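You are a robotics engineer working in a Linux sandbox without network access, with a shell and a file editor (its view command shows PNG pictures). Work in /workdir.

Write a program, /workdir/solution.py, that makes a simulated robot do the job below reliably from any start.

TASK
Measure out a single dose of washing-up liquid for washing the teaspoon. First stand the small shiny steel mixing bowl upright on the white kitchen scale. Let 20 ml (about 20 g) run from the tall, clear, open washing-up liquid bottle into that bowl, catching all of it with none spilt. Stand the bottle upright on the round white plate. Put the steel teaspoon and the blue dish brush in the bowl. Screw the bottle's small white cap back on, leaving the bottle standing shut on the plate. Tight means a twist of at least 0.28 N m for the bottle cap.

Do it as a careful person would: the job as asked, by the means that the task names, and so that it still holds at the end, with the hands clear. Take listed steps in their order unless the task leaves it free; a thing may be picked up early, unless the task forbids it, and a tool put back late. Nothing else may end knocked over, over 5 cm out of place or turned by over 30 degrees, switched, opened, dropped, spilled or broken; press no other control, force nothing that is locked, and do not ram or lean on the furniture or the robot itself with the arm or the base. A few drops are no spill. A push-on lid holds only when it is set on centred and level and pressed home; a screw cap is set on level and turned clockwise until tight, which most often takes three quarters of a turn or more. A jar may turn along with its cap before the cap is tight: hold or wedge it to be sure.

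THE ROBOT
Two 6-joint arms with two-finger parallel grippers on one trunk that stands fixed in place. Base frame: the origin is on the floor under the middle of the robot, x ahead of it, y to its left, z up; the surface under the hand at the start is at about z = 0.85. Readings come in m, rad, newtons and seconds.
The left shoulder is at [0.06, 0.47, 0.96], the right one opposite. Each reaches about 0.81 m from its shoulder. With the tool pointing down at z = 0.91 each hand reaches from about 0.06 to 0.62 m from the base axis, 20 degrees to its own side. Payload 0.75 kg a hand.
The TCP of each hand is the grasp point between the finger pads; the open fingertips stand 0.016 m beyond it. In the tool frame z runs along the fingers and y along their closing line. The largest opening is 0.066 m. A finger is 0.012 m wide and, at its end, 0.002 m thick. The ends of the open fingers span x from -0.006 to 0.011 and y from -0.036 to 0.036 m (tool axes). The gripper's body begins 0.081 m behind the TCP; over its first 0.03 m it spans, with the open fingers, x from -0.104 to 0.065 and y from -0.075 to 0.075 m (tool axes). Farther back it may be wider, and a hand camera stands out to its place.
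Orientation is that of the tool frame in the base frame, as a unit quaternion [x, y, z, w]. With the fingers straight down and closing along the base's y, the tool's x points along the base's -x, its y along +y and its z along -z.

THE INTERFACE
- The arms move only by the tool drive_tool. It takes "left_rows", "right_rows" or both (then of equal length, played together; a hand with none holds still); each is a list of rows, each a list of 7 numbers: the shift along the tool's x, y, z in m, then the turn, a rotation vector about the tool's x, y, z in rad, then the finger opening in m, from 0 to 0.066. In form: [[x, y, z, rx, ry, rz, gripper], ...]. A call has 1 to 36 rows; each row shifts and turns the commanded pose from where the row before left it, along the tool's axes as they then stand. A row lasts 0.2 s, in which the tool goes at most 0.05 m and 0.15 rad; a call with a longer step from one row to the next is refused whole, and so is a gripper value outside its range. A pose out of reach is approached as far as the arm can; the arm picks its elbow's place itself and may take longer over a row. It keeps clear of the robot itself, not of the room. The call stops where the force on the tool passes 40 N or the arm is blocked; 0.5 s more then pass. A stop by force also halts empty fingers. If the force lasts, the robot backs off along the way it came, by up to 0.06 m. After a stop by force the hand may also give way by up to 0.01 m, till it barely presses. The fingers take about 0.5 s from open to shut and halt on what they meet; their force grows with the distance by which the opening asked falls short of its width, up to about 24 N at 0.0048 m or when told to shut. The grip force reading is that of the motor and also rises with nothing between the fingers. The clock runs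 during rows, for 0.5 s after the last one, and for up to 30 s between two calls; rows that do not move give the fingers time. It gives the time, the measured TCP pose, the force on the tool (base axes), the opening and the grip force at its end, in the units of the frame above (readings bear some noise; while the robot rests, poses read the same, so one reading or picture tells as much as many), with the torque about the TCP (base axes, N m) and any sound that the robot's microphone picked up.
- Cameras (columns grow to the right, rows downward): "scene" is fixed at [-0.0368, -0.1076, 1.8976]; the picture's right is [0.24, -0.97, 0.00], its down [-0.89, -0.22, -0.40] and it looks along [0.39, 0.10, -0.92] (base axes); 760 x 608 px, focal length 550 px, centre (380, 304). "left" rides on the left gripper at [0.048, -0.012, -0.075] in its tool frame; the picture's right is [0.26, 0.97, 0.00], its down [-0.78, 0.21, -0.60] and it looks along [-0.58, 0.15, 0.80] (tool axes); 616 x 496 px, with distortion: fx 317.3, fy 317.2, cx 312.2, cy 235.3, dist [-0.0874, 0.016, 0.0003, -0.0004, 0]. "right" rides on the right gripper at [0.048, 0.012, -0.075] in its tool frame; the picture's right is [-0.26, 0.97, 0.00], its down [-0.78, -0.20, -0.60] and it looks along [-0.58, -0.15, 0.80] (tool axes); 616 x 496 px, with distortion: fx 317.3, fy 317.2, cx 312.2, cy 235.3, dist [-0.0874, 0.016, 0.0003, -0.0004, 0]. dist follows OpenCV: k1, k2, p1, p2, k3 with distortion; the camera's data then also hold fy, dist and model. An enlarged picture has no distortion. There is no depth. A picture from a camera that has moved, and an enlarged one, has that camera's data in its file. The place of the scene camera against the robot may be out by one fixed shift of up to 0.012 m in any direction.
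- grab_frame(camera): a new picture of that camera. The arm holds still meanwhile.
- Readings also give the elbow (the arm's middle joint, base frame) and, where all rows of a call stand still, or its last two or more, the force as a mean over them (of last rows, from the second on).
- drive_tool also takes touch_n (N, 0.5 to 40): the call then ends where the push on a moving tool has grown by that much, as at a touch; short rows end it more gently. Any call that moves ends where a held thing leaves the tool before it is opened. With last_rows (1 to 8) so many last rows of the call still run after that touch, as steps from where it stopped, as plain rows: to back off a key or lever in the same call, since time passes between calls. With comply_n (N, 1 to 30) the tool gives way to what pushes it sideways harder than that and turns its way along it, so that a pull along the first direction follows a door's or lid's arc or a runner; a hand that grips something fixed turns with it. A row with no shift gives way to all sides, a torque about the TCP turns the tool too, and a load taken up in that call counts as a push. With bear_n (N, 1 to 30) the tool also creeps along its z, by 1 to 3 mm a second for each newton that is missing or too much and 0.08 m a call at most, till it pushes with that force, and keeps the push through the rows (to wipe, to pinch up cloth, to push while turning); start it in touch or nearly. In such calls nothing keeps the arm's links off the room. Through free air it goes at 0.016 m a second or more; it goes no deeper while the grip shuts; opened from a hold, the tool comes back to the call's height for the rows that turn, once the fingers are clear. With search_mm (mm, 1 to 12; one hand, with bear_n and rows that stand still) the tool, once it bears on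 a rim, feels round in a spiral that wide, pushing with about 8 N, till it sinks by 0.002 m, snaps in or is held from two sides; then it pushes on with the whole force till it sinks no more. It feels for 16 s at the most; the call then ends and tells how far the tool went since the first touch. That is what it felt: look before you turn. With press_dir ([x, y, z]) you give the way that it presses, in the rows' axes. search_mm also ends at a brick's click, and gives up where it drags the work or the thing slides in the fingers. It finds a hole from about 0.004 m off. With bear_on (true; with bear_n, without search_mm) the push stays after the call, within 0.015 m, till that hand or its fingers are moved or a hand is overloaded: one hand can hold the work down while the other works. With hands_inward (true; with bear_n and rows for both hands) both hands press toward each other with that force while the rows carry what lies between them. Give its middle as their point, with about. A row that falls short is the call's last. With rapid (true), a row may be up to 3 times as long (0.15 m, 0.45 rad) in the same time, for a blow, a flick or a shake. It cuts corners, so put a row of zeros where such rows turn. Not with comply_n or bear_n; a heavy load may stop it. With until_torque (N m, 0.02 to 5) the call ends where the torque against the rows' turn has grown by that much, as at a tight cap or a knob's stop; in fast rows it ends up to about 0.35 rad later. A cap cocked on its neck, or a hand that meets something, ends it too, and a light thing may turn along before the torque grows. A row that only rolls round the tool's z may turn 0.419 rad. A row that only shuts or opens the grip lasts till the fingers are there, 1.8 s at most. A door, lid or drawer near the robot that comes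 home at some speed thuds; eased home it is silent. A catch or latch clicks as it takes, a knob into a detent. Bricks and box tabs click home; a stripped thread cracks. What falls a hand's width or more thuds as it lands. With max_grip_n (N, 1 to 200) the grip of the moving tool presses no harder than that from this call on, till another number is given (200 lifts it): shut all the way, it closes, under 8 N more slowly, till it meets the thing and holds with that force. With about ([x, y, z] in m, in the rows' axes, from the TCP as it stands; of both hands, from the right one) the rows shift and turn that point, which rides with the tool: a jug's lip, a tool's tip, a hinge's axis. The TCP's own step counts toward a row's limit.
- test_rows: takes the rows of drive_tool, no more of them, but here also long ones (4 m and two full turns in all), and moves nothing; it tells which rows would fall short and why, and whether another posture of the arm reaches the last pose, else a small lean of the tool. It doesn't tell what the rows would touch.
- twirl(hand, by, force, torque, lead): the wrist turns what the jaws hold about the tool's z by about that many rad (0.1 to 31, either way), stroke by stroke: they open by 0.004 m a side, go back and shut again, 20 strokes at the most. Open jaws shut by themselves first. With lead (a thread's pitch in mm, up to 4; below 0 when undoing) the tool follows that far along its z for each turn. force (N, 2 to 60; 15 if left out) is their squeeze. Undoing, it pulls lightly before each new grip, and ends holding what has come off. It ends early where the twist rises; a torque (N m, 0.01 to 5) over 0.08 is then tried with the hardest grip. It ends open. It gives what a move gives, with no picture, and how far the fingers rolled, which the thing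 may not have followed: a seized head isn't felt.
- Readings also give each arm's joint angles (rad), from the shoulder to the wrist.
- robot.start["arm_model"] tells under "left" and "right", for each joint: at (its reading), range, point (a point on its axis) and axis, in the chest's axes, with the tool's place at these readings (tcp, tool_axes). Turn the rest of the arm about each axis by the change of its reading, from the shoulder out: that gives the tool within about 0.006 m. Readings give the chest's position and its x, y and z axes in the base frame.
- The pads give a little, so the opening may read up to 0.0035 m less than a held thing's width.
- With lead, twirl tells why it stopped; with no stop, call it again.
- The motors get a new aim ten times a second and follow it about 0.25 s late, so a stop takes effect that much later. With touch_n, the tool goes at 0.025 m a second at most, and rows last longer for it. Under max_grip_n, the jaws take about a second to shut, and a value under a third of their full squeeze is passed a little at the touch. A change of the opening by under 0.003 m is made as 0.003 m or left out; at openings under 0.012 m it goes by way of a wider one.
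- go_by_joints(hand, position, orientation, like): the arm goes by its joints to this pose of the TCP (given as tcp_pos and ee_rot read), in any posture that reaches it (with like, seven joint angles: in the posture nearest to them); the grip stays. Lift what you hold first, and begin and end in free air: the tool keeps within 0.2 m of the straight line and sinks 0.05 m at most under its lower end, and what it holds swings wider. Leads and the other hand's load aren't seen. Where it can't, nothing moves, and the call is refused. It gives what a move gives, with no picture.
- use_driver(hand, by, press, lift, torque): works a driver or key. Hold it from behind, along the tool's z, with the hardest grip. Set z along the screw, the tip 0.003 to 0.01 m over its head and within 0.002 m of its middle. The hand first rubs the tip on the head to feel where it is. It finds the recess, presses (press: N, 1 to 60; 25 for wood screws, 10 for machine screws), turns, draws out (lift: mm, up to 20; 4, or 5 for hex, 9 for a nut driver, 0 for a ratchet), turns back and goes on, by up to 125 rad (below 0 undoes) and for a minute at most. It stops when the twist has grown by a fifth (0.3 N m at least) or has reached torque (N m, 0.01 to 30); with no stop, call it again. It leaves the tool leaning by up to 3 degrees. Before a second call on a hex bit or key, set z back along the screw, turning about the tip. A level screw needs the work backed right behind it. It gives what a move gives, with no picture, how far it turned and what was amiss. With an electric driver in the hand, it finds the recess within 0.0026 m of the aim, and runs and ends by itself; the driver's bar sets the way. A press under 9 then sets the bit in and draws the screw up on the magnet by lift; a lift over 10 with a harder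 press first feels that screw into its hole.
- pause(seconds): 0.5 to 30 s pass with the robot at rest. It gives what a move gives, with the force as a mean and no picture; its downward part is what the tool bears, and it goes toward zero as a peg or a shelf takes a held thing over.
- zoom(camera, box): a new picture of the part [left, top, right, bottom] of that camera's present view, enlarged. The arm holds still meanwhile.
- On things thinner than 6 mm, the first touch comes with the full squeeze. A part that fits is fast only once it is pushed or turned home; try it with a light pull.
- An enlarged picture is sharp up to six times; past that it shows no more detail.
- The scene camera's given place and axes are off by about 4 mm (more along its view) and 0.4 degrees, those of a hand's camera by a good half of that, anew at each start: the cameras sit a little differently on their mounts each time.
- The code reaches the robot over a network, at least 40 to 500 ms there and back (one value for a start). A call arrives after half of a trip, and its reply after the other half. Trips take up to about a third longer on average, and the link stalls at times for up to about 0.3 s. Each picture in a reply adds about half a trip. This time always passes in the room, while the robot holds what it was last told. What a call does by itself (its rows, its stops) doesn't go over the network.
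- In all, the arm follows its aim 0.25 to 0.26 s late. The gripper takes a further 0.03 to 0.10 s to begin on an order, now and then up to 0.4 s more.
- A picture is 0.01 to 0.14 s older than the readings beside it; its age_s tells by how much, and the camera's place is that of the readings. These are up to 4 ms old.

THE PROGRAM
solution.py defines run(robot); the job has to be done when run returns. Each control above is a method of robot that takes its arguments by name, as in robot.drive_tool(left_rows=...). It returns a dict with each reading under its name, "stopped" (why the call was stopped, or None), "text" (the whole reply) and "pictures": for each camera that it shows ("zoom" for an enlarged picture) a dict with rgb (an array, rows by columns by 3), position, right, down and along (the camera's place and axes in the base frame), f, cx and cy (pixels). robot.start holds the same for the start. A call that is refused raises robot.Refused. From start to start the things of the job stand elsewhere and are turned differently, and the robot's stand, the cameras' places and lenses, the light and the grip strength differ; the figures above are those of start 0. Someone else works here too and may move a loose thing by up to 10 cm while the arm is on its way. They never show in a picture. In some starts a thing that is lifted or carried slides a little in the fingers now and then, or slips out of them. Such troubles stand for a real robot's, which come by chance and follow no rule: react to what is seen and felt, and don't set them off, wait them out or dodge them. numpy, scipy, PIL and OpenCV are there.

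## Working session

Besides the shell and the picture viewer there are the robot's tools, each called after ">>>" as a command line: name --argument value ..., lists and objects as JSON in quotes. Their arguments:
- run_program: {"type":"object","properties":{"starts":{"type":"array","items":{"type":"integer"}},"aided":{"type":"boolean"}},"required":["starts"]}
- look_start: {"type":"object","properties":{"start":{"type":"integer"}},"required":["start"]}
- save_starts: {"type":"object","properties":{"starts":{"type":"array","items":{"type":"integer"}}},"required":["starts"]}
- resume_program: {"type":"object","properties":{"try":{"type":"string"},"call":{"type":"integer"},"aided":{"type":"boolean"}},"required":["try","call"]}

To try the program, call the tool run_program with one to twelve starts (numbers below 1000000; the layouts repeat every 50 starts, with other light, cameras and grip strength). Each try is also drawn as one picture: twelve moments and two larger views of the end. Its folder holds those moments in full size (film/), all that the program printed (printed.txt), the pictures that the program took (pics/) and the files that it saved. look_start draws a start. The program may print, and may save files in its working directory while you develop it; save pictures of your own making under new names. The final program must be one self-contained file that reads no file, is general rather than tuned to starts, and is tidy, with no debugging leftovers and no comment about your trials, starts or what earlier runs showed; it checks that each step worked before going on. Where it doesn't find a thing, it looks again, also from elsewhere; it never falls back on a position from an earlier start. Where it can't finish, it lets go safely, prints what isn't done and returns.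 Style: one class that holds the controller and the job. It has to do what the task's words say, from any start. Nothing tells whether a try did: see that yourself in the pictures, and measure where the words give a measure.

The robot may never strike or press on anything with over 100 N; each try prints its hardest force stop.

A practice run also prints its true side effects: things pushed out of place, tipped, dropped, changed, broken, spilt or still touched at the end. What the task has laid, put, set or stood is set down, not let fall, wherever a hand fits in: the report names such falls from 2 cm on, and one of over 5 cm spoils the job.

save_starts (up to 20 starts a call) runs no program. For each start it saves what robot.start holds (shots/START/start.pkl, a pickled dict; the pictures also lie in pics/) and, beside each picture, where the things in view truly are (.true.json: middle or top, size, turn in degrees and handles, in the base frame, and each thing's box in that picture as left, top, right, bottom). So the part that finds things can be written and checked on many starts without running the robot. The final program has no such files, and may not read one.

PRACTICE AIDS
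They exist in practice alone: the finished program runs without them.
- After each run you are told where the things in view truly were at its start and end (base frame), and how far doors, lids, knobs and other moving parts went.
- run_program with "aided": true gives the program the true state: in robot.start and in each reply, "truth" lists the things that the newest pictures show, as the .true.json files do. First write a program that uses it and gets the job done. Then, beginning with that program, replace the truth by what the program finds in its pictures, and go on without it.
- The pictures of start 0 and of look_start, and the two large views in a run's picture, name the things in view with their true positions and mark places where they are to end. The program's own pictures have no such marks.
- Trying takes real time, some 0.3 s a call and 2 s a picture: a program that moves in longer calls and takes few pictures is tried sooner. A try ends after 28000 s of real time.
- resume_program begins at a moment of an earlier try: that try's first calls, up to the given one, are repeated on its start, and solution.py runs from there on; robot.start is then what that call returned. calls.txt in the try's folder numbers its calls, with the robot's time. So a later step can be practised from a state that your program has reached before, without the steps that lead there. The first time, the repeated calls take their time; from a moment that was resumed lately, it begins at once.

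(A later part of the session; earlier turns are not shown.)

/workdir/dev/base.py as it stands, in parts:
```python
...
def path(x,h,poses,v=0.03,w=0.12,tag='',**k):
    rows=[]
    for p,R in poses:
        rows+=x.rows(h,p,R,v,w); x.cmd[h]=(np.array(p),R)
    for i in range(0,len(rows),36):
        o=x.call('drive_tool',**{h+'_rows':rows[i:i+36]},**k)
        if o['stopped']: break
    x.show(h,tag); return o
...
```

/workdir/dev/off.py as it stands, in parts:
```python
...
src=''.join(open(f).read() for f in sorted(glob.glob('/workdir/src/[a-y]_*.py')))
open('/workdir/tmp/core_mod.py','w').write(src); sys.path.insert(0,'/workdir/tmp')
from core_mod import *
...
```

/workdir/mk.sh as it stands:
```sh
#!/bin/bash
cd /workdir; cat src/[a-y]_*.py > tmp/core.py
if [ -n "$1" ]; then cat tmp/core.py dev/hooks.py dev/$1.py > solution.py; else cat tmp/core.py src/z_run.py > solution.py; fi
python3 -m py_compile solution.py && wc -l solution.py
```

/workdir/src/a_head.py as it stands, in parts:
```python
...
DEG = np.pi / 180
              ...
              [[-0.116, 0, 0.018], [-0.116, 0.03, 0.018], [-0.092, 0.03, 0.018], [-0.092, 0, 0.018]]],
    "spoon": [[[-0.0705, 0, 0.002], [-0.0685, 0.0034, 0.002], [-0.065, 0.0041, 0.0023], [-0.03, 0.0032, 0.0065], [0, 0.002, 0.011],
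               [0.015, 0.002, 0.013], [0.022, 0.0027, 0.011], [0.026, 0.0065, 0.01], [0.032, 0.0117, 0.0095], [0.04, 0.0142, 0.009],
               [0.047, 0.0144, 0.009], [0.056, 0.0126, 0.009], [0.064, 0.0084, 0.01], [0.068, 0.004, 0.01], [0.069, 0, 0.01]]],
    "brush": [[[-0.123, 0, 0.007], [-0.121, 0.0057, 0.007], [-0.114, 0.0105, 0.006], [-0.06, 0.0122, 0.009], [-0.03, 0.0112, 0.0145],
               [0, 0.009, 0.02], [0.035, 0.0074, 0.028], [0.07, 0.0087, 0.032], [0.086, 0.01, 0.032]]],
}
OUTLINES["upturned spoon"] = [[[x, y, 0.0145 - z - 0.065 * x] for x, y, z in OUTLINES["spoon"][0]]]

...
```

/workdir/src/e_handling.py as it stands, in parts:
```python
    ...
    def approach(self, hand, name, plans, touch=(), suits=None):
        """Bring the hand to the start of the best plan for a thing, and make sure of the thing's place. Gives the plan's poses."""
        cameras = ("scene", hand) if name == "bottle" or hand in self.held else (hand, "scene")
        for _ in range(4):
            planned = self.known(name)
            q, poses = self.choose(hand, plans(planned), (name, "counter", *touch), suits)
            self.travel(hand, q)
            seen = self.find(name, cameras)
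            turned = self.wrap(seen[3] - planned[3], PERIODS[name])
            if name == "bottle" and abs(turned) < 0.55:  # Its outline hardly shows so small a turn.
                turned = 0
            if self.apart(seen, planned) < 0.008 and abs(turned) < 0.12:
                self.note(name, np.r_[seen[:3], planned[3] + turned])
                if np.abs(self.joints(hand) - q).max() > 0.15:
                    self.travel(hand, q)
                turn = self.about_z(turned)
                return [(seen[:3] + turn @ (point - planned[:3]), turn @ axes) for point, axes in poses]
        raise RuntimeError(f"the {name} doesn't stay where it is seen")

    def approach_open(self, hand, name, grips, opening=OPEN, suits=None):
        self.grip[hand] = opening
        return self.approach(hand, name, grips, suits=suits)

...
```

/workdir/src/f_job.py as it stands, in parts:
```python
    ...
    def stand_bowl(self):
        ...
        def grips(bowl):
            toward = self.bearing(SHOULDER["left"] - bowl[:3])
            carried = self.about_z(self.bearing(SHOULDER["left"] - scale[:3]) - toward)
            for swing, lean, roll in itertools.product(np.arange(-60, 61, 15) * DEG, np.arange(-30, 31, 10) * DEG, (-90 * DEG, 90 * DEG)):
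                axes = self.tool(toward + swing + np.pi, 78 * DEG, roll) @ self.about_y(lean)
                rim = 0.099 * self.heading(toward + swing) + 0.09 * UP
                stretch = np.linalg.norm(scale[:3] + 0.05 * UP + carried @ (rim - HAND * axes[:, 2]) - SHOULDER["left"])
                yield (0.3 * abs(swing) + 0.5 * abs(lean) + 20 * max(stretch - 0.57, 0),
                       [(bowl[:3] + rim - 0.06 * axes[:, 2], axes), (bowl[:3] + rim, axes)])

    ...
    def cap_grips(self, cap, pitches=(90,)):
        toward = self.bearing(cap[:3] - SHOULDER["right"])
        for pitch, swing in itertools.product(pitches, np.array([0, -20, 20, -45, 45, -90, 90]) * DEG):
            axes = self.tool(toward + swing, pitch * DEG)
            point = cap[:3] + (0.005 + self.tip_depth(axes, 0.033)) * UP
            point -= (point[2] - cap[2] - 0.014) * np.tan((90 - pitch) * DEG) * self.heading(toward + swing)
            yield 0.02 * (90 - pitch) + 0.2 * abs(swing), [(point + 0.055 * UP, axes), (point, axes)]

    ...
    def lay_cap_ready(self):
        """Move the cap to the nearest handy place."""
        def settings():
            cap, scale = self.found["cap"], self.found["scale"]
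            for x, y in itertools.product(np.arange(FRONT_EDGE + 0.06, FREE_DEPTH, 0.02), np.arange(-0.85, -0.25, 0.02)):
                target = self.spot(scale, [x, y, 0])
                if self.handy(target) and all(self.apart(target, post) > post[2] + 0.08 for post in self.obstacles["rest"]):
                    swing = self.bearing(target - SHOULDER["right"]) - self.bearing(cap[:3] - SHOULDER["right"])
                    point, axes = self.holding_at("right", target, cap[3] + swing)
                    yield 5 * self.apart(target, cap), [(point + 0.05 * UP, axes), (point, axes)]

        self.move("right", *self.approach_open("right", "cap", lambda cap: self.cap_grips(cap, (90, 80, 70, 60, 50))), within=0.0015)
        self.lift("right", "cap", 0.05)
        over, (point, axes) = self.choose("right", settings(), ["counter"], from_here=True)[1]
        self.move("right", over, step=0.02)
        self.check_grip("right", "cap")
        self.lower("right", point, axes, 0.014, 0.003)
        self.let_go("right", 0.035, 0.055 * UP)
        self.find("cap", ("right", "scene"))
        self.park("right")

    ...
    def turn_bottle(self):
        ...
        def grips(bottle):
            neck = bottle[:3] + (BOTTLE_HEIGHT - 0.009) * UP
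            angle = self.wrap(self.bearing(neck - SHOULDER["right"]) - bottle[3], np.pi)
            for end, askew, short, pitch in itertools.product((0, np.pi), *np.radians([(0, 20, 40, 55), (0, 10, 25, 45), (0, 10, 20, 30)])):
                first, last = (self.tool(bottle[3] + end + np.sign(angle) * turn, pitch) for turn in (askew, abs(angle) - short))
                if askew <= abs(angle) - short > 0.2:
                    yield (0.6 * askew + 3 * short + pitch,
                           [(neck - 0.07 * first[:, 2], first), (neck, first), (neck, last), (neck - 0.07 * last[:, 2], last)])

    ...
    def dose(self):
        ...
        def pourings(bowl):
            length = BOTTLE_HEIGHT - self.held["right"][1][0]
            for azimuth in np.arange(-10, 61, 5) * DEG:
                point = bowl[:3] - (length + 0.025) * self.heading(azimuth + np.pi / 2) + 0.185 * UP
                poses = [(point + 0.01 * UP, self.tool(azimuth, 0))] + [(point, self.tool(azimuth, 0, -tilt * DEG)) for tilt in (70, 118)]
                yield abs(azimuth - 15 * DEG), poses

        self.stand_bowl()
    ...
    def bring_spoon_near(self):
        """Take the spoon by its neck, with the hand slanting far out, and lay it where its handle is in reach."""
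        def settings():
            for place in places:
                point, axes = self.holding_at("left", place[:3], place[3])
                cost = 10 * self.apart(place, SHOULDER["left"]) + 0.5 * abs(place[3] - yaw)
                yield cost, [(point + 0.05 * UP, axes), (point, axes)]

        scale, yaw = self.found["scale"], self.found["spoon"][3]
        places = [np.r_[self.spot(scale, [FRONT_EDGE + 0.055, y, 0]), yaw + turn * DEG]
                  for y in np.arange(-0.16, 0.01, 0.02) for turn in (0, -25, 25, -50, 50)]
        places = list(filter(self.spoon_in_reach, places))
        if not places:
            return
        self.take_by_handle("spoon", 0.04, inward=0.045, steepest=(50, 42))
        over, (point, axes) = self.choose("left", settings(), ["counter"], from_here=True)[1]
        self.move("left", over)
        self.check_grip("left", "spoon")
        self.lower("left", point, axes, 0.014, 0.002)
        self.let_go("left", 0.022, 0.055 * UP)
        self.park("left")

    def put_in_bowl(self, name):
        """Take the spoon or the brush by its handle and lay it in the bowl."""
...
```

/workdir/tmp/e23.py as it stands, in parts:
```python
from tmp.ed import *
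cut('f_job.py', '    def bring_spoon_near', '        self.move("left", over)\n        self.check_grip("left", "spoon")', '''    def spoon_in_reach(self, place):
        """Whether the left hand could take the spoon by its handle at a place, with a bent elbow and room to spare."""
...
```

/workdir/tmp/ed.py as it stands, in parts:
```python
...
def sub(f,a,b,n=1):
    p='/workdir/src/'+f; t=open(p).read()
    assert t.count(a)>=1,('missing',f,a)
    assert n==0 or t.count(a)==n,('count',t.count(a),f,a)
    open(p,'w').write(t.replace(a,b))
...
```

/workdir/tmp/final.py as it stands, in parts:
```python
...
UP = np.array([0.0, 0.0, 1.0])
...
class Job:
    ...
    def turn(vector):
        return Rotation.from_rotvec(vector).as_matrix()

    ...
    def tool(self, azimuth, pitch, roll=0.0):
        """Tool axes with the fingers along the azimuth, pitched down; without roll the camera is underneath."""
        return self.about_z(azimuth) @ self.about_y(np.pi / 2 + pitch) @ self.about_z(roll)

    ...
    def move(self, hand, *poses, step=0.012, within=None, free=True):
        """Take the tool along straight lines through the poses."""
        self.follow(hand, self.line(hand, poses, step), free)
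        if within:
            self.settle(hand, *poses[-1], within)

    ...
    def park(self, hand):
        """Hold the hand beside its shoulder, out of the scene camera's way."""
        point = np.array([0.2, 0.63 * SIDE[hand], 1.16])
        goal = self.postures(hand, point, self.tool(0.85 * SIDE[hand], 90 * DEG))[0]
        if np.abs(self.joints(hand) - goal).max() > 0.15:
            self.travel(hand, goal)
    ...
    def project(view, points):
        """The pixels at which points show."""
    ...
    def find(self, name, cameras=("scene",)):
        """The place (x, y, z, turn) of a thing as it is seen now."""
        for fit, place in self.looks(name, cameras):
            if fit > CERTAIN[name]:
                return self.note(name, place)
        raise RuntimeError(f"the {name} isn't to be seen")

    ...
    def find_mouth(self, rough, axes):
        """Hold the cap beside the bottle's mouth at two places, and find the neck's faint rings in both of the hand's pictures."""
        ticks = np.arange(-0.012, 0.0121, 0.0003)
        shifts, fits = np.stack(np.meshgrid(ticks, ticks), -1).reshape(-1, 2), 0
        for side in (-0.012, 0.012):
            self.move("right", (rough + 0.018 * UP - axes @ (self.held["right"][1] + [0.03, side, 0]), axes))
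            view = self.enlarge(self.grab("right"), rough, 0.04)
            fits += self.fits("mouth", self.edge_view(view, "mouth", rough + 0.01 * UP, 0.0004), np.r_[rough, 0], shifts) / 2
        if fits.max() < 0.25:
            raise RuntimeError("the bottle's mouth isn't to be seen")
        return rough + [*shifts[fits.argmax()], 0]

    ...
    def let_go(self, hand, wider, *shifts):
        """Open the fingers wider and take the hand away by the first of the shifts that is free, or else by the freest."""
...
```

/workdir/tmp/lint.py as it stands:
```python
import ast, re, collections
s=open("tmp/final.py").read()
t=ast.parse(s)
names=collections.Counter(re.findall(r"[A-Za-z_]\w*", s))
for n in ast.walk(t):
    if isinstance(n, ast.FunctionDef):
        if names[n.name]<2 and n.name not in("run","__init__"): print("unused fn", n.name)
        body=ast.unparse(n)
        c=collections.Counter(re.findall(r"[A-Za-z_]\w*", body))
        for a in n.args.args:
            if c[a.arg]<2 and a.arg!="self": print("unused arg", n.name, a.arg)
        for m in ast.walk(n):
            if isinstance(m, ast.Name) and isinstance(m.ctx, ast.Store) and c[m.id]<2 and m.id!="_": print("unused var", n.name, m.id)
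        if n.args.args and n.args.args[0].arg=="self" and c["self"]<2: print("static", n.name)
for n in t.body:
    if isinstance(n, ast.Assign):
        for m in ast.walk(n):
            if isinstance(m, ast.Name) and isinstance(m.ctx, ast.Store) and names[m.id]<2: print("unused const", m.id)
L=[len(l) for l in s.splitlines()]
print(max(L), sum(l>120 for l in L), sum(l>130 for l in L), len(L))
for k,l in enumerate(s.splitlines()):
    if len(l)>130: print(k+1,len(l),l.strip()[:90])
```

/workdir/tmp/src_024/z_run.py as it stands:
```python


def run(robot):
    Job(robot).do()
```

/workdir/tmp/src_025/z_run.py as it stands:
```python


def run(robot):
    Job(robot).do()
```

```bash
cd /workdir && cat > tmp/e1.py <<'EOF'
import sys; sys.path.insert(0,'/workdir/tmp')
from ed import *
sub('f_job.py','''        self.let_go("left", 0.022, 0.055 * UP)
        self.park("left")
''','''        self.let_go("left", 0.022, 0.055 * UP)
        self.park("left")
        self.find("spoon")
''')
EOF
./py tmp/e1.py; cat src/[a-z]_*.py > tmp/final.py; ./py tmp/lint.py; awk 'length>128{print FILENAME":"FNR": "length}' src/*.py; cat src/c_camera.py src/d_edges.py
```

```text
140 77 12 1688
82 131 "spoon": [[[-0.0705, 0, 0.002], [-0.0685, 0.0034, 0.002], [-0.065, 0.0041, 0.0023], [-0.03
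83 132 [0.015, 0.002, 0.013], [0.022, 0.0027, 0.011], [0.026, 0.0065, 0.01], [0.032, 0.0117, 0.00
85 133 "brush": [[[-0.123, 0, 0.007], [-0.121, 0.0057, 0.007], [-0.114, 0.0105, 0.006], [-0.06, 0
759 131 draws = np.random.default_rng(0).uniform([0.24, 0.05, 1.05, -1.8, 0.7, -2.2], [0.56, 0.55,
827 131 """Groups of balls that may hide a thing at a point from a view: the things that stand hig
881 133 along, forth, aside = (self.project(view, points + 1e-3 * way) - pixels for way in (tangen
1025 131 """Hold the cap beside the bottle's mouth at two places, and find the neck's faint rings i
1070 131 """Bring the hand to the start of the best plan for a thing, and make sure of the thing's 
1183 138 for swing, lean, roll in itertools.product(np.arange(-60, 61, 15) * DEG, np.arange(-30, 31
1311 133 self.move("right", *self.approach_open("right", "cap", lambda cap: self.cap_grips(cap, (90
1337 140 for end, askew, short, pitch in itertools.product((0, np.pi), *np.radians([(0, 20, 40, 55)
1402 138 poses = [(point + 0.01 * UP, self.tool(azimuth, 0))] + [(point, self.tool(azimuth, 0, -til
src/a_head.py:55: 129
src/a_head.py:79: 129
src/a_head.py:82: 131
src/a_head.py:83: 132
src/a_head.py:85: 133
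src/a_head.py:91: 130
src/b_motion.py:355: 129
src/c_camera.py:229: 131
src/d_edges.py:8: 129
src/d_edges.py:14: 129
src/d_edges.py:39: 131
src/d_edges.py:75: 130
src/d_edges.py:93: 133
src/d_edges.py:94: 129
src/d_finding.py:67: 129
src/d_finding.py:107: 129
src/d_finding.py:116: 131
src/e_handling.py:11: 131
src/f_job.py:9: 129
src/f_job.py:28: 138
src/f_job.py:156: 133
src/f_job.py:182: 140
src/f_job.py:183: 129
src/f_job.py:247: 138
src/f_job.py:329: 129
    # ------------------------------------------------------------------ cameras

    def view(self, camera, picture):
        """A picture with its camera's data and the arm's posture."""
        return dict(picture, camera=camera, q=None if camera == "scene" else self.read_joints(camera),
                    position=np.array(picture["position"], float),
                    axes=np.array([picture[name] for name in ("right", "down", "along")], float).T)

    def corrected(self, view, errors=None):
        """The view with its camera where it truly is."""
        errors = self.errors if errors is None else errors
        if view["camera"] == "scene":
            return dict(view, position=view["position"] + errors[3:6], axes=self.turn(errors[:3]) @ view["axes"])
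        hand = view["camera"]
        mount = errors[12 + 12 * HANDS.index(hand):][:6]
        point, axes = self.forward(hand, view["q"])
        true_point, true_axes = self.forward(hand, view["q"] + self.zeros(hand, errors))
        return dict(view, position=true_point + true_axes @ (axes.T @ (view["position"] - point) + mount[3:]),
                    axes=true_axes @ self.turn(mount[:3]) @ axes.T @ view["axes"])

    @staticmethod
    def project(view, points):
        """The pixels at which points show."""
        local = (np.asarray(points) - view["position"]) @ view["axes"]
        x, y = (local[..., k] / np.maximum(local[..., 2], 1e-3) for k in (0, 1))
        if view.get("dist") is not None:
            k1, k2, p1, p2, k3 = view["dist"]
            r = np.minimum(x * x + y * y, 4)
            scale = 1 + r * (k1 + r * (k2 + r * k3))
            x, y = x * scale + 2 * p1 * x * y + p2 * (r + 2 * x * x), y * scale + p1 * (r + 2 * y * y) + 2 * p2 * x * y
        return np.stack([view["cx"] + view["f"] * x, view["cy"] + view.get("fy", view["f"]) * y], -1)

    @staticmethod
    def inside(view, pixels, border=1):
        height, width = view["rgb"].shape[:2]
        return ((pixels > border) & (pixels < [width - 1 - border, height - 1 - border])).all(-1)

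    def sample(self, view, points, image=None):
        """The picture's colours at a grid of points, and which of them are in view."""
        pixels = self.project(view, points).astype(np.float32)
        image = view["rgb"] if image is None else image
        return cv2.remap(image, pixels, None, cv2.INTER_LINEAR, borderMode=cv2.BORDER_REPLICATE), self.inside(view, pixels)

    def grab(self, camera):
        if camera != "scene":
            self.ask("pause", seconds=0.5)
        return self.view(camera, self.ask("grab_frame", camera=camera)["pictures"][camera])

    def enlarge(self, view, point, reach):
        """A new, enlarged picture by the view's camera of all within reach of a point."""
        placed = self.corrected(view)
        size = np.array(view["rgb"].shape[1::-1], float)
        half = reach * view["f"] / max((point - placed["position"]) @ placed["axes"][:, 2], 0.02)
        half = size * np.clip(half / size[1], 1 / 14, 0.49)
        middle = np.clip(self.project(placed, point), half + 1, size - half - 1)
        reply = self.ask("zoom", camera=view["camera"], box=[*(middle - half).tolist(), *(middle + half).tolist()])
        return self.view(view["camera"], reply["pictures"]["zoom"])

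    # ------------------------------------------------------------------ calibration by the water marks on the counter

    @staticmethod
    def map_points(rows, columns):
        return np.stack([MAP_CORNER[0] - CELL * rows, MAP_CORNER[1] - CELL * columns, COUNTER + 0.0 * rows], -1)

    def on_counter(self, points, errors=None):
        """Where points of the map, which is drawn with the scene camera as given, truly lie."""
        errors = self.errors if errors is None else errors
        eye = self.cameras["scene"]["position"] + errors[3:6]
        rays = (points - self.cameras["scene"]["position"]) @ self.turn(errors[:3]).T
        return eye + rays * (COUNTER - eye[2]) / rays[..., 2:]

    def faint_marks(self, view, points):
        """The faint bright marks that the view shows at a grid of points, and where it shows bare counter."""
        image, seen = self.sample(view, points)
        height = view["position"][2] - COUNTER
        seen &= ((points - view["position"]) ** 2).sum(-1) < 0.0035 * height * view["f"]
        grey = image.mean(-1, dtype=np.float32)
        level = np.log(grey + 8)
        marks = cv2.GaussianBlur(level, (0, 0), 1.2) - cv2.GaussianBlur(level, (0, 0), 4)
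        other = ~seen | (marks < -0.06) | (marks > 0.16) | (grey < 35)
        bare = cv2.dilate(other.astype(np.uint8), cv2.getStructuringElement(cv2.MORPH_ELLIPSE, (19, 19))) == 0
        return marks * bare, bare

    def draw_map(self):
        """Map the marks on the counter from enlarged pictures of the scene camera."""
        points = self.map_points(*np.indices(MAP_SHAPE))
        self.marks, known = np.zeros(MAP_SHAPE, np.float32), np.zeros(MAP_SHAPE, bool)
        whole = self.grab("scene")
        tiles = [self.enlarge(whole, np.array([0.5, y, COUNTER]), 0.235) for y in (-0.48, 0.48, -0.16, 0.16)]
        for view in tiles + [whole]:
            marks, bare = self.faint_marks(view, points)
            bare &= self.sample(view, points, self.unhidden(self.corrected(view), "counter", COUNTER * UP))[0] > 0.5
            self.marks[bare & ~known] = marks[bare & ~known]
            known |= bare

    @staticmethod
    def clear_marks(marks, least, share):
        """The cells of a map's marks, the clearest first, that have at least a share of bare counter around them."""
        strength = cv2.GaussianBlur(np.maximum(marks, 0) ** 2, (0, 0), 4)
        peaks = (strength == cv2.dilate(strength, np.ones((17, 17)))) & (strength > least ** 2)
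        cells = np.argwhere(peaks & (cv2.blur(np.float32(marks != 0), (23, 23)) > share))
        return cells[np.argsort(-strength[tuple(cells.T)])]

    def match_marks(self, view, reach, most):
        """For the clearest marks in a view: their cells, and how well they fit the map at each shift within reach."""
        marks, _ = self.faint_marks(view, self.on_counter(self.map_points(*np.indices(MAP_SHAPE))))
        cells, half = self.clear_marks(marks, 0.006, 0.8)[:most], 11
        padded, patches, span = np.pad(self.marks, reach + half), np.pad(marks, half), 2 * (reach + half) + 1
        grain = np.random.default_rng(0).normal(0, 0.002, (span, span)).astype(np.float32)
        fits = [cv2.matchTemplate(padded[i:i + span, j:j + span] + grain, patches[i:i + 2 * half + 1, j:j + 2 * half + 1],
                                  cv2.TM_CCOEFF_NORMED) for i, j in cells]
        return cells, np.array(fits)

    def nudged(self, view, change):
        return dict(view, position=view["position"] + change[3:], axes=self.turn(change[:3]) @ view["axes"])

    def rough_fit(self, view, spread, reach):
        """The turn and shift of a hand's camera that lays most of the marks in its view on marks of the map."""
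        cells, fits = self.match_marks(view, reach, 45)
        if len(cells) < 5:
            return None
        widened = np.array([cv2.dilate(fit, np.ones((7, 7))) for fit in fits])
        peaks = np.argwhere((fits == widened) & (fits > 0.55))
        peaks = peaks[np.argsort(-fits[tuple(peaks.T)])[:4 * len(cells)]]
        if len(peaks) < 4:
            return None
        rays = self.map_points(*cells.T) - view["position"]
        motions = [np.cross(axis, rays) for axis in np.eye(3)] + [axis + 0 * rays for axis in np.eye(3)]
        slopes = np.stack([(m - rays * m[:, 2:] / rays[:, 2:])[:, :2] for m in motions], -1) * spread / CELL
        triples = peaks[np.random.default_rng(0).integers(len(peaks), size=(30000, 3))]
        a, b = slopes[triples[..., 0]].reshape(-1, 6, 6) / 1.5, (reach - triples[..., 1:]).reshape(-1, 6, 1) / 1.5
        guesses = np.linalg.solve(a.transpose(0, 2, 1) @ a + np.eye(6), a.transpose(0, 2, 1) @ b)[..., 0]
        shifts = np.rint(reach - np.einsum("nij,kj->kni", slopes, guesses)).astype(int)
        within = ((shifts >= 0) & (shifts <= 2 * reach)).all(-1)
        shifts = shifts.clip(0, 2 * reach)
        agreement = (widened[np.arange(len(cells)), shifts[..., 0], shifts[..., 1]] - 0.45).clip(0) * within
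        return guesses[np.argmax(agreement.sum(1) - 0.02 * (guesses ** 2).sum(1))] * spread

    def register(self, view):
        """Pixels of a hand's picture and the points of the map that they show, or None."""
        placed = self.corrected(view)
        known = sum(sighting[0]["camera"] == view["camera"] for sighting in self.sightings) >= 3
        spread = np.repeat([0.015, 0.004] if known else [0.05, 0.012], 3)
        change = self.rough_fit(placed, spread, 25 if known else 70)
        if change is None:
            return None
        for reach in (9, 4):
            pixels, cells = [], []
            for cell, fit in zip(*self.match_marks(self.nudged(placed, change), reach, 70)):
                i, j = np.unravel_index(fit.argmax(), fit.shape)
                if fit[i, j] > 0.6 and 0 < min(i, j) and max(i, j) < 2 * reach:
                    fine = [0.5 * (a - c) / (a - 2 * b + c) for a, b, c in (fit[i - 1:i + 2, j], fit[i, j - 1:j + 2])]
                    pixels.append(self.project(self.nudged(placed, change), self.on_counter(self.map_points(*cell))))
                    cells.append(cell + np.add([i, j], fine) - reach)
            if len(cells) < 7:
                return None
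            pixels, points = np.array(pixels), self.map_points(*np.transpose(cells))

            def misses(change):
                return self.project(self.nudged(placed, change), self.on_counter(points)) - pixels

            change = least_squares(lambda c: np.r_[2 * misses(c).ravel(), 0.3 * c / spread], change, loss="cauchy",
                                   x_scale=spread).x
        good = np.linalg.norm(misses(change), axis=1) < 1.2
        return (pixels[good], points[good]) if good.sum() >= max(7, 0.7 * len(good)) else None

    def note_fingertips(self, view):
        """Add up how well the open fingertips' outlines fit a hand's picture at each shift."""
        hand, level = view["camera"], np.log(view["rgb"].mean(-1, dtype=np.float32) + 30)
        shifts = np.mgrid[-22:22.1:0.5, -22:22.1:0.5].reshape(2, -1).T
        mirror, fits = np.array([SIDE[hand], 1]), []
        for outline in TIP_OUTLINES:
            sides = np.diff(outline, axis=0)
            points = (outline[:-1] + np.linspace(0.08, 0.92, 14)[:, None, None] * sides).reshape(-1, 2)
            outward = np.tile(0.8 * sides[:, ::-1] * [1, -1] / np.linalg.norm(sides, axis=1)[:, None], (14, 1))
            centre = np.array([view["cx"], 0])
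            out, within = (cv2.remap(level, ((points + step - centre) * mirror + centre + shifts[:, None]).astype(np.float32),
                                     None, cv2.INTER_LINEAR) for step in (outward, -outward))
            fits.append(np.minimum(out - within, 0.8).mean(1))
        total = fits + self.tips.get(hand, {"total": np.zeros(1)})["total"]
        self.tips[hand] = {"total": total, "shifts": shifts[total.argmax(1)], "view": dict(view, rgb=None)}

    def tip_misses(self, hand, errors):
        """How far the fingertips show from where they would with these errors, in pixels."""
        view, middles = self.tips[hand]["view"], TIP_MIDDLES * [1, SIDE[hand], 1]
        point, axes = self.forward(hand, view["q"])
        true_point, true_axes = self.forward(hand, view["q"] + self.zeros(hand, errors))
        shown = self.project(view, point + middles @ axes.T) + self.tips[hand]["shifts"]
        return (self.project(self.corrected(view, errors), true_point + middles @ true_axes.T) - shown).ravel()

    def mark_misses(self, sighting, errors):
        view, pixels, points = sighting
        return (self.project(self.corrected(view, errors), self.on_counter(points, errors)) - pixels).ravel()

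    def learn_from(self, view):
        """Refine the cameras' places and the joints' zeros with a hand's picture. Tells whether it was of use."""
        match = self.register(view)
        if match is None:
            return False
        sightings = self.sightings + [(dict(view, rgb=None), *match)]

        def misses(errors):
            pixels = [self.mark_misses(sighting, errors) for sighting in sightings]
            pixels += [self.tip_misses(hand, errors) for hand in self.tips]
            return np.r_[1.5 * np.concatenate(pixels), errors / SPREAD]

        errors = least_squares(misses, self.errors, x_scale=SPREAD, loss="soft_l1", f_scale=2, max_nfev=12).x
        if np.abs(self.mark_misses(sightings[-1], errors)).mean() > 0.9 or np.abs(errors / SPREAD).max() > 4.5:
            return False
        self.sightings, self.errors = sightings, errors
        return True

    def foreseen(self, hand, q):
        """The view, without its picture, that a hand's camera has at the true joint angles q."""
        view = self.cameras[hand]
        (point, axes), (to_point, to_axes) = self.forward(hand, view["q"]), self.forward(hand, q - self.zeros(hand))
        return dict(view, q=q - self.zeros(hand), axes=to_axes @ axes.T @ view["axes"],
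                    position=to_point + to_axes @ axes.T @ (view["position"] - point))

    def telling(self, sighting):
        """What a sighting tells about the errors, as an information matrix in units of their spread."""
        here = self.mark_misses(sighting, self.errors)
        slopes = np.array([self.mark_misses(sighting, self.errors + 0.01 * step) - here for step in np.diag(SPREAD)]) / 0.01
        return slopes @ slopes.T / (0.1 + 0.01 * len(here))

    def stations(self, hand):
        """Postures in free air from which a hand's camera has many marks in view, with what each would tell."""
        marks, found = self.map_points(*self.clear_marks(self.marks, 0.011, 0.97).T), []
        draws = np.random.default_rng(0).uniform([0.24, 0.05, 1.05, -1.8, 0.7, -2.2], [0.56, 0.55, 1.25, 0.4, 1.7, 2.2], (1500, 6))
        for x, y, z, azimuth, pitch, roll in draws:
            for q in self.postures(hand, np.array([x, y * SIDE[hand], z]), self.tool(azimuth * SIDE[hand], pitch, roll), 0.15):
                view = self.foreseen(hand, q)
                pixels, rays = self.project(view, marks), marks - view["position"]
                far = np.linalg.norm(rays, axis=1)
                between_fingers = np.abs(pixels[:, 0] - view["cx"]) < 30 + 0.25 * pixels[:, 1]
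                seen = self.inside(view, pixels, 15) & (between_fingers | (pixels[:, 1] < 135))
                seen &= (far < 0.52) & (rays[:, 0] > -0.2 * far)
                if q[2] > 0.9 and abs(q[3]) < 1.4 and q[4] > 0.3 and seen.sum() > 5 and self.clearance(hand, [q]) > 0.04:
                    found.append((seen.sum(), q, (view, pixels[seen], marks[seen])))
        found.sort(key=lambda station: -station[0])
        return [(q, self.telling(sighting)) for _, q, sighting in found[:80]]

    def calibrate(self, hand):
        """Look at the counter from the most telling postures until four pictures have fitted the map."""
        self.note_fingertips(self.grab(hand))
        stations, used = self.stations(hand), 0
        for _ in range(min(10, len(stations))):
            known = sum(map(self.telling, self.sightings), np.eye(len(SPREAD)))
            gains = [np.linalg.slogdet(known + tells)[1] - 0.7 * np.abs(q - self.joints(hand)).max() for q, tells in stations]
            self.travel(hand, stations.pop(int(np.argmax(gains)))[0])
            view = self.grab(hand)
            self.note_fingertips(view)
            used += self.learn_from(view)
            if used == 4:
                break
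        if used < 2:
            raise RuntimeError(f"the {hand} camera's place can't be found")

    # ------------------------------------------------------------------ matching shapes to pictures

    @staticmethod
    def refine(corners, step):
        """Points along a line through the corners, at most a step apart."""
        corners = np.asarray(corners, float)
        counts = (np.linalg.norm(np.diff(corners, axis=0), axis=1) / step).astype(int) + 1
        return np.vstack([np.linspace(a, b, n, endpoint=False) for a, b, n in zip(corners, corners[1:], counts)] + [corners[-1]])

    def shape(self, name):
        """A thing's sharp edges as points and tangents, and its body as a grid of points with the normals between them."""
        if name not in self.shapes:
            around = np.linspace(0, 2 * np.pi, 91)
            lines = [np.c_[x + r * np.cos(around), y + r * np.sin(around), z + 0 * around] for x, y, z, r in RINGS.get(name, [])]
            lines += [np.multiply(outline, [1, side, 1]) for outline in OUTLINES.get(name, []) for side in (-1, 1)]
            lines = [self.refine(line, 0.001) for line in lines] or [np.zeros((1, 3))]
            points = np.vstack([(line[1:] + line[:-1]) / 2 for line in lines])
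            tangents = np.vstack([np.diff(line, axis=0) for line in lines])
            z, a, b = self.refine(BODIES.get(name, np.zeros((1, 3))), 0.003).T[..., None]
            grid = np.stack([a * np.cos(around), b * np.sin(around), z + 0 * around], -1)
            normals = np.cross(grid[:-1, 1:] - grid[1:, :-1], grid[1:, 1:] - grid[:-1, :-1])
            normals = normals / np.linalg.norm(normals, axis=2, keepdims=True)
            self.shapes[name] = points, tangents, grid, np.concatenate([normals, normals[:, :1]], 1)
        return self.shapes[name]

    def edges(self, name, eye):
        """Points on the edges that a thing shows to an eye, and the edges' directions there, all in the thing's frame."""
        points, tangents, grid, normals = self.shape(name)
        facing = np.einsum("ijk,ijk->ij", normals, eye - grid[:-1])
        for di, dj in ((1, 0), (0, 1)):
            i, j = np.nonzero(facing[di:, dj:] * facing[:len(facing) - di, :facing.shape[1] - dj] < 0)
            share = (facing[i, j] / (facing[i, j] - facing[i + di, j + dj]))[:, None]
            rim = grid[i + di, j + dj]
            points = np.vstack([points, rim])
            tangents = np.vstack([tangents, np.cross((1 - share) * normals[i, j] + share * normals[i + di, j + dj], eye - rim)])
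        return points, tangents / np.linalg.norm(tangents, axis=1, keepdims=True)

    def hiding(self, view, name, point):
        """Groups of balls that may hide a thing at a point from a view: the things that stand higher, the arms and their loads."""
        for other in set(BALLS) & set(self.obstacles) - {name}:
            posts = self.obstacles[other]
            yield posts[posts[:, 3] > point[2] + 0.002][:, [0, 1, 3, 2]] + [0, 0, 0, 0.007]
        for hand in HANDS:
            load, body = np.split(self.body(hand, self.joints(hand)), [len(self.load[hand])])
            if self.holds(hand) != name:
                yield from (load, body[0:6:2] * [1, 1, 1, 1.15], body[1:6:2] * [1, 1, 1, 1.15])
            if hand != view["camera"]:
                yield from (body[6:12], body[12:], np.array([body[-1], [*SHOULDER[hand], 0.05]]))

    def unhidden(self, view, name, point):
        """For each pixel of a true view: 1 if a thing at a point could show in it, else 0."""
        mask = np.ones(view["rgb"].shape[:2], np.float32)
        circle = np.array([self.heading(angle)[:2] for angle in np.arange(16) * np.pi / 8])
        for balls in self.hiding(view, name, point):
            depths = (balls[:, :3] - view["position"]) @ view["axes"][:, 2]
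            balls, depths = balls[depths > 1.5 * balls[:, 3]], depths[depths > 1.5 * balls[:, 3]]
            rims = self.project(view, balls[:, :3])[:, None] + (view["f"] * balls[:, 3] / depths)[:, None, None] * circle
            if len(rims):
                cv2.fillConvexPoly(mask, cv2.convexHull(rims.clip(-9999, 9999).reshape(-1, 2).round().astype(np.int32)), 0)
        return mask

    def edge_view(self, view, name, point, grain, doubt=0.15):
        """The true view, shrunk to pixels of about grain at a point, with each pixel's edge and whether it isn't hidden.

        An edge is the unit vector at twice its angle, times its clearness. A thing's hidden edges count against it by doubt."""
        view = self.corrected(view)
        shrink = min(np.linalg.norm(point - view["position"]) / (view["f"] * grain), 1)
        small = cv2.resize(view["rgb"].astype(np.float32), None, fx=shrink, fy=shrink, interpolation=cv2.INTER_AREA)
        view = dict(view, rgb=small, f=view["f"] * shrink, fy=view.get("fy", view["f"]) * shrink,
                    cx=(view["cx"] + 0.5) * shrink - 0.5, cy=(view["cy"] + 0.5) * shrink - 0.5)
        level = cv2.GaussianBlur(np.log(small + 20), (0, 0), 0.6)
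        if name == "brush":
            level = 0.3 * (level[..., 2] - level[..., 0] - 0.25).clip(0)
        x, y = (np.atleast_3d(cv2.Scharr(level, -1, *order)) / 32 for order in ((1, 0), (0, 1)))
        cosine, sine, power = (cv2.GaussianBlur(part.mean(-1), (0, 0), 0.7) for part in (x * x - y * y, 2 * x * y, x * x + y * y))
        usual = 0.6 * power + cv2.GaussianBlur(power, (0, 0), 3) + 0.006 ** 2
        edges = np.dstack([cosine / usual, sine / usual, np.ones_like(usual)])
        return dict(view, doubt=doubt, edges=edges * self.unhidden(view, name, point)[..., None])

    def fits(self, name, view, place, shifts):
        """How well a thing's edges lie on those of an edge view, at each of the shifts (x, y) from a place.

        The edges that run in a thing's main direction count for less, or any straight line would fit."""
        turn = self.about_z(place[3])
        points, tangents = self.edges(name, (view["position"] - place[:3]) @ turn)
        points = place[:3] + points @ turn.T
        pixels = self.project(view, points)
        kept = np.unique(np.rint(pixels / 3) @ [1, 1e4], return_index=True)[1]
        kept = kept[self.inside(view, pixels[kept], -0.3 * len(view["rgb"]))]
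        if len(kept) < 12:
            return np.zeros(len(shifts))
        points, pixels = points[kept], pixels[kept]
        along, forth, aside = (self.project(view, points + 1e-3 * way) - pixels for way in (tangents[kept] @ turn.T, *np.eye(3)[:2]))
        places = np.c_[np.ones(len(shifts)), 1e3 * shifts].astype(np.float32) @ np.float32([pixels, forth, aside]).reshape(3, -1)
        found = cv2.remap(view["edges"], places.reshape(len(shifts), -1, 2), None, cv2.INTER_LINEAR)
        angle = 2 * np.arctan2(along[:, 0], -along[:, 1])
        ways = np.c_[np.cos(angle), np.sin(angle)]
        weights = np.zeros((len(kept), 3, 2), np.float32)
        weights[:, :2, 0] = ways - 0.6 * ways.mean(0)
        weights[:, 2, 1] = (weights[:, :2, 0] * ways).sum(1)
        agreeing, seen = (found.reshape(len(shifts), -1) @ weights.reshape(-1, 2)).T
        return agreeing / (seen + view["doubt"] * (weights[:, 2, 1].sum() - seen) + 4)

    def match(self, name, view, near, reach, swing, step, expected=None):
        """The fit and the place of the best match on a grid of places within reach of one and turned by up to swing.

        Where the view leaves it open, the place keeps to the one expected."""
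        ticks = np.arange(-np.ceil(reach / step), np.ceil(reach / step) + 1) * step
        shifts = np.stack(np.meshgrid(ticks, ticks), -1).reshape(-1, 2)
        swing, lever = min(swing, PERIODS[name] / 2), FRAMES[name][2]
        best = (-np.inf, near)
        shapes = (name, "upturned spoon") if name == "spoon" and name in self.taken_at else (name,)
        for shape, turn in itertools.product(shapes, np.linspace(-swing, swing, 2 * round(swing * lever / step) + 1)):
            fits = self.fits(shape, view, near + [0, 0, 0, turn], shifts)
            if expected is not None:
                off = near + [0, 0, 0, turn] - expected
                fits -= 0.06 * np.log1p((((off[:2] + shifts) ** 2).sum(1) + (0.05 * off[3]) ** 2) / 0.006 ** 2)
            if fits.max() > best[0]:
                best = fits.max(), near + [*shifts[fits.argmax()], 0, turn]
        return best
```

```bash
cd /workdir && cp -r src tmp/src_028 && (time ./py dev/mock.py) 2>&1 | tail -15
```

```text
29   8s rows 1497 DRAG4 spoon_in_reach(c1.0 r24 0s) spoon(c1.0 r24 0s) spoon+4mm z39 r11 brush+0mm z81 r22 SLIDE4 (route approach 4s 44 rows) | put_spoon 0.73
30   4s rows 1457 DRAG4 spoon_in_reach(c1.0 r20 0s) spoon(c1.0 r20 0s) spoon+1mm z36 r16 brush+0mm z81 r22 SLIDE4 | shut_bott 0.69
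31   4s rows 1454 DRAG5 spoon+5mm z42 r20 brush+2mm z82 r20 SLIDE5 | shut_bott 0.71
32   4s rows 1321 spoon+2mm z40 r17 brush+0mm z80 r22 | dose 0.44
33   4s rows 1308 spoon+3mm z38 r27 brush+0mm z80 r22 | 
34   6s rows 1503 DRAG8 spoon+13mm z59 r13 brush+5mm z86 r10 SLIDE8 | shut_bott 0.62
35   5s rows 1495 DRAG3 spoon_in_reach(c1.0 r24 0s) spoon(c1.0 r24 0s) spoon+1mm z36 r16 brush+0mm z81 r22 SLIDE3 | 
36   7s rows 1498 DRAG7 spoon_in_reach(c1.9 r18 0s) spoon(c1.9 r18 0s) spoon+2mm z38 r13 brush+0mm z81 r24 SLIDE7 (route approach 4s 44 rows) | 
37   5s rows 1557 DRAG11 spoon+11mm z46 r18 brush+2mm z82 r20 SLIDE11 | 
38   6s rows 1489 DRAG7 spoon+8mm z48 r13 brush+0mm z81 r20 SLIDE7 | 
39   5s rows 1497 DRAG7 spoon+7mm z52 r17 brush+1mm z82 r17 SLIDE7 | shut_bott 0.63

real	1m42.021s
user	3m18.514s
sys	0m1.460s
```

```bash
cd /workdir && cat > tmp/e2.py <<'EOF'
import sys; sys.path.insert(0,'/workdir/tmp')
from ed import *
sub('a_head.py','''    "spoon": [[[-0.0705, 0, 0.002], [-0.0685, 0.0034, 0.002], [-0.065, 0.0041, 0.0023], [-0.03, 0.0032, 0.0065], [0, 0.002, 0.011],
               [0.015, 0.002, 0.013], [0.022, 0.0027, 0.011], [0.026, 0.0065, 0.01], [0.032, 0.0117, 0.0095], [0.04, 0.0142, 0.009],
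               [0.047, 0.0144, 0.009], [0.056, 0.0126, 0.009], [0.064, 0.0084, 0.01], [0.068, 0.004, 0.01], [0.069, 0, 0.01]]],
    "brush": [[[-0.123, 0, 0.007], [-0.121, 0.0057, 0.007], [-0.114, 0.0105, 0.006], [-0.06, 0.0122, 0.009], [-0.03, 0.0112, 0.0145],
               [0, 0.009, 0.02], [0.035, 0.0074, 0.028], [0.07, 0.0087, 0.032], [0.086, 0.01, 0.032]]],
''','''    "spoon": [[[-0.0705, 0, 0.002], [-0.0685, 0.0034, 0.002], [-0.065, 0.0041, 0.0023], [-0.03, 0.0032, 0.0065],
               [0, 0.002, 0.011], [0.015, 0.002, 0.013], [0.022, 0.0027, 0.011], [0.026, 0.0065, 0.01], [0.032, 0.0117, 0.0095],
               [0.04, 0.0142, 0.009], [0.047, 0.0144, 0.009], [0.056, 0.0126, 0.009], [0.064, 0.0084, 0.01],
               [0.068, 0.004, 0.01], [0.069, 0, 0.01]]],
    "brush": [[[-0.123, 0, 0.007], [-0.121, 0.0057, 0.007], [-0.114, 0.0105, 0.006], [-0.06, 0.0122, 0.009],
               [-0.03, 0.0112, 0.0145], [0, 0.009, 0.02], [0.035, 0.0074, 0.028], [0.07, 0.0087, 0.032], [0.086, 0.01, 0.032]]],
''')
sub('c_camera.py','''        draws = np.random.default_rng(0).uniform([0.24, 0.05, 1.05, -1.8, 0.7, -2.2], [0.56, 0.55, 1.25, 0.4, 1.7, 2.2], (1500, 6))
        for x, y, z, azimuth, pitch, roll in draws:
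''','''        least, most = [0.24, 0.05, 1.05, -1.8, 0.7, -2.2], [0.56, 0.55, 1.25, 0.4, 1.7, 2.2]
        for x, y, z, azimuth, pitch, roll in np.random.default_rng(0).uniform(least, most, (1500, 6)):
''')
sub('d_edges.py','"""Groups of balls that may hide a thing at a point from a view: the things that stand higher, the arms and their loads."""','"""Groups of balls that may hide a thing at a point from a view: higher things, the arms and their loads."""')
sub('d_edges.py','''        points, pixels = points[kept], pixels[kept]
        along, forth, aside = (self.project(view, points + 1e-3 * way) - pixels for way in (tangents[kept] @ turn.T, *np.eye(3)[:2]))
''','''        points, pixels, tangents = points[kept], pixels[kept], tangents[kept] @ turn.T
        along, forth, aside = (self.project(view, points + 1e-3 * way) - pixels for way in (tangents, *np.eye(3)[:2]))
''')
sub('d_finding.py','''"""Hold the cap beside the bottle's mouth at two places, and find the neck's faint rings in both of the hand's pictures."""''','''"""Hold the cap at two places beside the bottle's mouth, and find the neck's faint rings in both pictures."""''')
sub('e_handling.py','''"""Bring the hand to the start of the best plan for a thing, and make sure of the thing's place. Gives the plan's poses."""''','''"""Bring the hand to the start of the best plan for a thing and make sure of its place. Gives the plan's poses."""''')
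sub('f_job.py','''            for swing, lean, roll in itertools.product(np.arange(-60, 61, 15) * DEG, np.arange(-30, 31, 10) * DEG, (-90 * DEG, 90 * DEG)):
''','''            for swing, lean, roll in itertools.product(*map(np.radians, (range(-60, 61, 15), range(-30, 31, 10), (-90, 90)))):
''')
sub('f_job.py','''        self.move("right", *self.approach_open("right", "cap", lambda cap: self.cap_grips(cap, (90, 80, 70, 60, 50))), within=0.0015)
''','''        poses = self.approach_open("right", "cap", lambda cap: self.cap_grips(cap, (90, 80, 70, 60, 50)))
        self.move("right", *poses, within=0.0015)
''')
sub('f_job.py','''            for end, askew, short, pitch in itertools.product((0, np.pi), *np.radians([(0, 20, 40, 55), (0, 10, 25, 45), (0, 10, 20, 30)])):
''','''            choices = np.radians([(0, 20, 40, 55), (0, 10, 25, 45), (0, 10, 20, 30)])
            for end, askew, short, pitch in itertools.product((0, np.pi), *choices):
''')
sub('f_job.py','''                poses = [(point + 0.01 * UP, self.tool(azimuth, 0))] + [(point, self.tool(azimuth, 0, -tilt * DEG)) for tilt in (70, 118)]
                yield abs(azimuth - 15 * DEG), poses
''','''                tipped = [(point, self.tool(azimuth, 0, -tilt * DEG)) for tilt in (70, 118)]
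                yield abs(azimuth - 15 * DEG), [(point + 0.01 * UP, self.tool(azimuth, 0)), *tipped]
''')
EOF
./py tmp/e2.py; cat src/[a-z]_*.py > tmp/final.py; ./py tmp/lint.py; (time SHAKE=1 ./py dev/mock.py) 2>&1 | cut -c1-200 | tail -45
```

```text
130 68 0 1691
 0   4s rows 1367 moved:brush TURN spoon+3mm z42 r18 brush+1mm z82 r19 | 
 1   5s rows 1499 moved:bottle DRAG19 spoon_in_reach(c1.7 r19 0s) spoon(c1.7 r19 0s) spoon+13mm z56 r11 brush+6mm z86 r13 SLIDE19 | shut_bott 0.64
 2   4s rows 1492 moved:cap DRAG4 spoon+3mm z42 r20 brush+0mm z80 r22 SLIDE4 | shut_bott 0.70
 3   7s rows 1644 moved:spoon DRAG10 spoon_in_reach(c1.9 r14 0s) spoon_in_reach(c1.0 r7 0s) spoon_in_reach(c1.9 r17 0s) spoon_in_reach(c1.0 r17 0s) spoon_in_reach(c2.3 r15 0s) spoon_in_reach(c1.5 r14 
 4   6s rows 1547 moved:brush DRAG10 spoon+1mm z35 r17 brush+0mm z80 r22 SLIDE10 | shut_bott 0.71
 5   8s rows 1469 moved:bottle DRAG3 spoon+7mm z44 r19 brush+0mm z81 r22 SLIDE3 (route approach 4s 44 rows) | 
 6   4s rows 1472 moved:spoon DRAG2 TURN spoon+5mm z42 r20 brush+1mm z82 r22 | shut_bott 0.70
 7   6s rows 1538 moved:bowl DRAG10 spoon+7mm z45 r11 brush+0mm z81 r21 SLIDE10 | shut_bott 0.66
 8   3s rows 1311 moved:bowl spoon+1mm z35 r17 brush+0mm z80 r22 | 
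 9   4s rows 1274 moved:spoon spoon+1mm z40 r17 brush+1mm z82 r18 | 
10   8s rows 1602 moved:spoon DRAG9 spoon_in_reach(c1.7 r19 0s) spoon(c1.7 r19 0s) spoon+4mm z46 r12 brush+6mm z86 r15 SLIDE3 SLIDE10 (route approach 4s 44 rows) | put_spoon 0.70
11   4s rows 1466 moved:cap DRAG9 spoon_in_reach(c1.9 r18 0s) spoon(c1.9 r18 0s) spoon+6mm z44 r9 brush+2mm z82 r21 SLIDE9 | put_spoon 0.75 shut_bott 0.65
12   4s rows 1385 moved:bottle DRAG2 spoon+4mm z43 r21 brush+2mm z82 r20 | 
13   6s rows 1530 moved:bottle DRAG19 spoon_in_reach(c0.9 r13 0s) spoon(c0.9 r13 0s) spoon+2mm z57 r8 brush+0mm z81 r18 SLIDE19 | put_spoon 0.71 put_brush 0.63 shut_bott 0.65
14   5s rows 1574 moved:bowl DRAG8 TURN spoon+5mm z42 r27 brush+0mm z81 r18 SLIDE8 | 
15   5s rows 1532 moved:spoon DRAG7 spoon+0mm z40 r14 brush+0mm z81 r19 SLIDE7 | put_spoon 0.75
16   7s rows 1617 moved:bottle DRAG14 spoon+8mm z59 r13 brush+5mm z86 r10 SLIDE4 SLIDE13 | shut_bott 0.69
17   8s rows 1514 moved:bowl DRAG6 spoon+11mm z55 r20 brush+3mm z84 r17 SLIDE6 (route approach 3s 40 rows) | 
18   7s rows 1694 moved:cap DRAG21 spoon_in_reach(c2.7 r3 0s) spoon_in_reach(c2.7 r12 0s) spoon_in_reach(c1.9 r3 0s) spoon_in_reach(c1.0 r2 0s) spoon_in_reach(c2.3 r14 0s) spoon_in_reach(c1.9 r15 0s) 
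19   5s rows 1629 moved:cap DRAG8 TURN spoon+0mm z40 r14 brush+0mm z81 r19 SLIDE8 | put_spoon 0.75
20   3s rows 1406 moved:bottle TURN spoon+4mm z42 r20 brush+0mm z80 r22 | 
21   6s rows 1573 moved:bottle DRAG3 TURN spoon+5mm z42 r15 brush+0mm z81 r24 SLIDE3 | 
22   6s rows 1510 moved:plate DRAG10 spoon+7mm z52 r17 brush+1mm z82 r17 SLIDE10 | shut_bott 0.62
23   3s rows 1389 moved:bowl DRAG2 spoon+3mm z42 r20 brush+0mm z80 r22 | shut_bott 0.71
24   4s rows 1575 moved:plate DRAG7 TURN spoon+5mm z46 r17 brush+1mm z82 r17 SLIDE7 | put_spoon 0.64 shut_bott 0.70
25   6s rows 1610 moved:cap DRAG18 spoon+20mm z62 r18 brush+7mm z88 r13 SLIDE2 SLIDE19 | 
26   5s rows 1496 moved:bottle DRAG9 spoon+7mm z52 r17 brush+1mm z82 r17 SLIDE9 | put_spoon 0.73 shut_bott 0.64
27   5s rows 1553 moved:spoon DRAG16 spoon+3mm z43 r9 brush+0mm z81 r22 SLIDE16 | shut_bott 0.62
28   3s rows 1348 moved:brush TURN bottle(c1.1 r12 0s) spoon+1mm z40 r17 brush+1mm z82 r18 | shut_bott 0.71
29   7s rows 1496 moved:spoon DRAG4 spoon_in_reach(c2.3 r15 0s) spoon(c2.3 r15 0s) spoon+4mm z39 r14 brush+0mm z81 r22 SLIDE4 (route approach 3s 44 rows) | 
30   3s rows 1457 moved:brush DRAG4 spoon_in_reach(c1.0 r20 0s) spoon(c1.0 r20 0s) spoon+1mm z36 r16 brush+0mm z81 r22 SLIDE4 | shut_bott 0.69
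31   3s rows 1456 moved:cap DRAG5 spoon+5mm z42 r20 brush+2mm z82 r20 SLIDE5 | shut_bott 0.71
32   5s rows 1575 moved:plate DRAG9 spoon+2mm z40 r17 brush+0mm z80 r22 SLIDE9 | dose 0.44
33   3s rows 1309 moved:spoon spoon_in_reach(c1.0 r24 0s) spoon(c1.0 r24 0s) spoon+4mm z38 r21 brush+0mm z80 r22 | put_spoon 0.74
34   6s rows 1500 moved:brush DRAG8 spoon+13mm z59 r13 brush+5mm z86 r10 SLIDE8 | shut_bott 0.62
35   5s rows 1492 moved:cap DRAG3 spoon_in_reach(c1.0 r24 0s) spoon(c1.0 r24 0s) spoon+1mm z36 r16 brush+0mm z81 r22 SLIDE3 | 
36   5s rows 1494 moved:plate DRAG6 spoon_in_reach(c1.9 r18 0s) spoon(c1.9 r18 0s) spoon+2mm z38 r13 brush+0mm z81 r24 SLIDE6 | shut_bott 0.70
37   6s rows 1560 moved:cap DRAG11 spoon+11mm z46 r18 brush+2mm z82 r20 SLIDE11 | 
38   6s rows 1492 moved:spoon DRAG7 spoon_in_reach(c1.6 r15 0s) spoon(c1.6 r15 0s) spoon+15mm z54 r17 brush+2mm z83 r20 SLIDE7 | 
39   5s rows 1501 moved:cap DRAG7 spoon+7mm z52 r17 brush+1mm z82 r17 SLIDE7 | shut_bott 0.63

real	1m44.045s
user	3m22.505s
sys	0m1.303s
```

```bash
cd /workdir && rm -rf tmp/src_029 && cp -r src tmp/src_029 && ./mk.sh x8
```

```text
1781 solution.py
```

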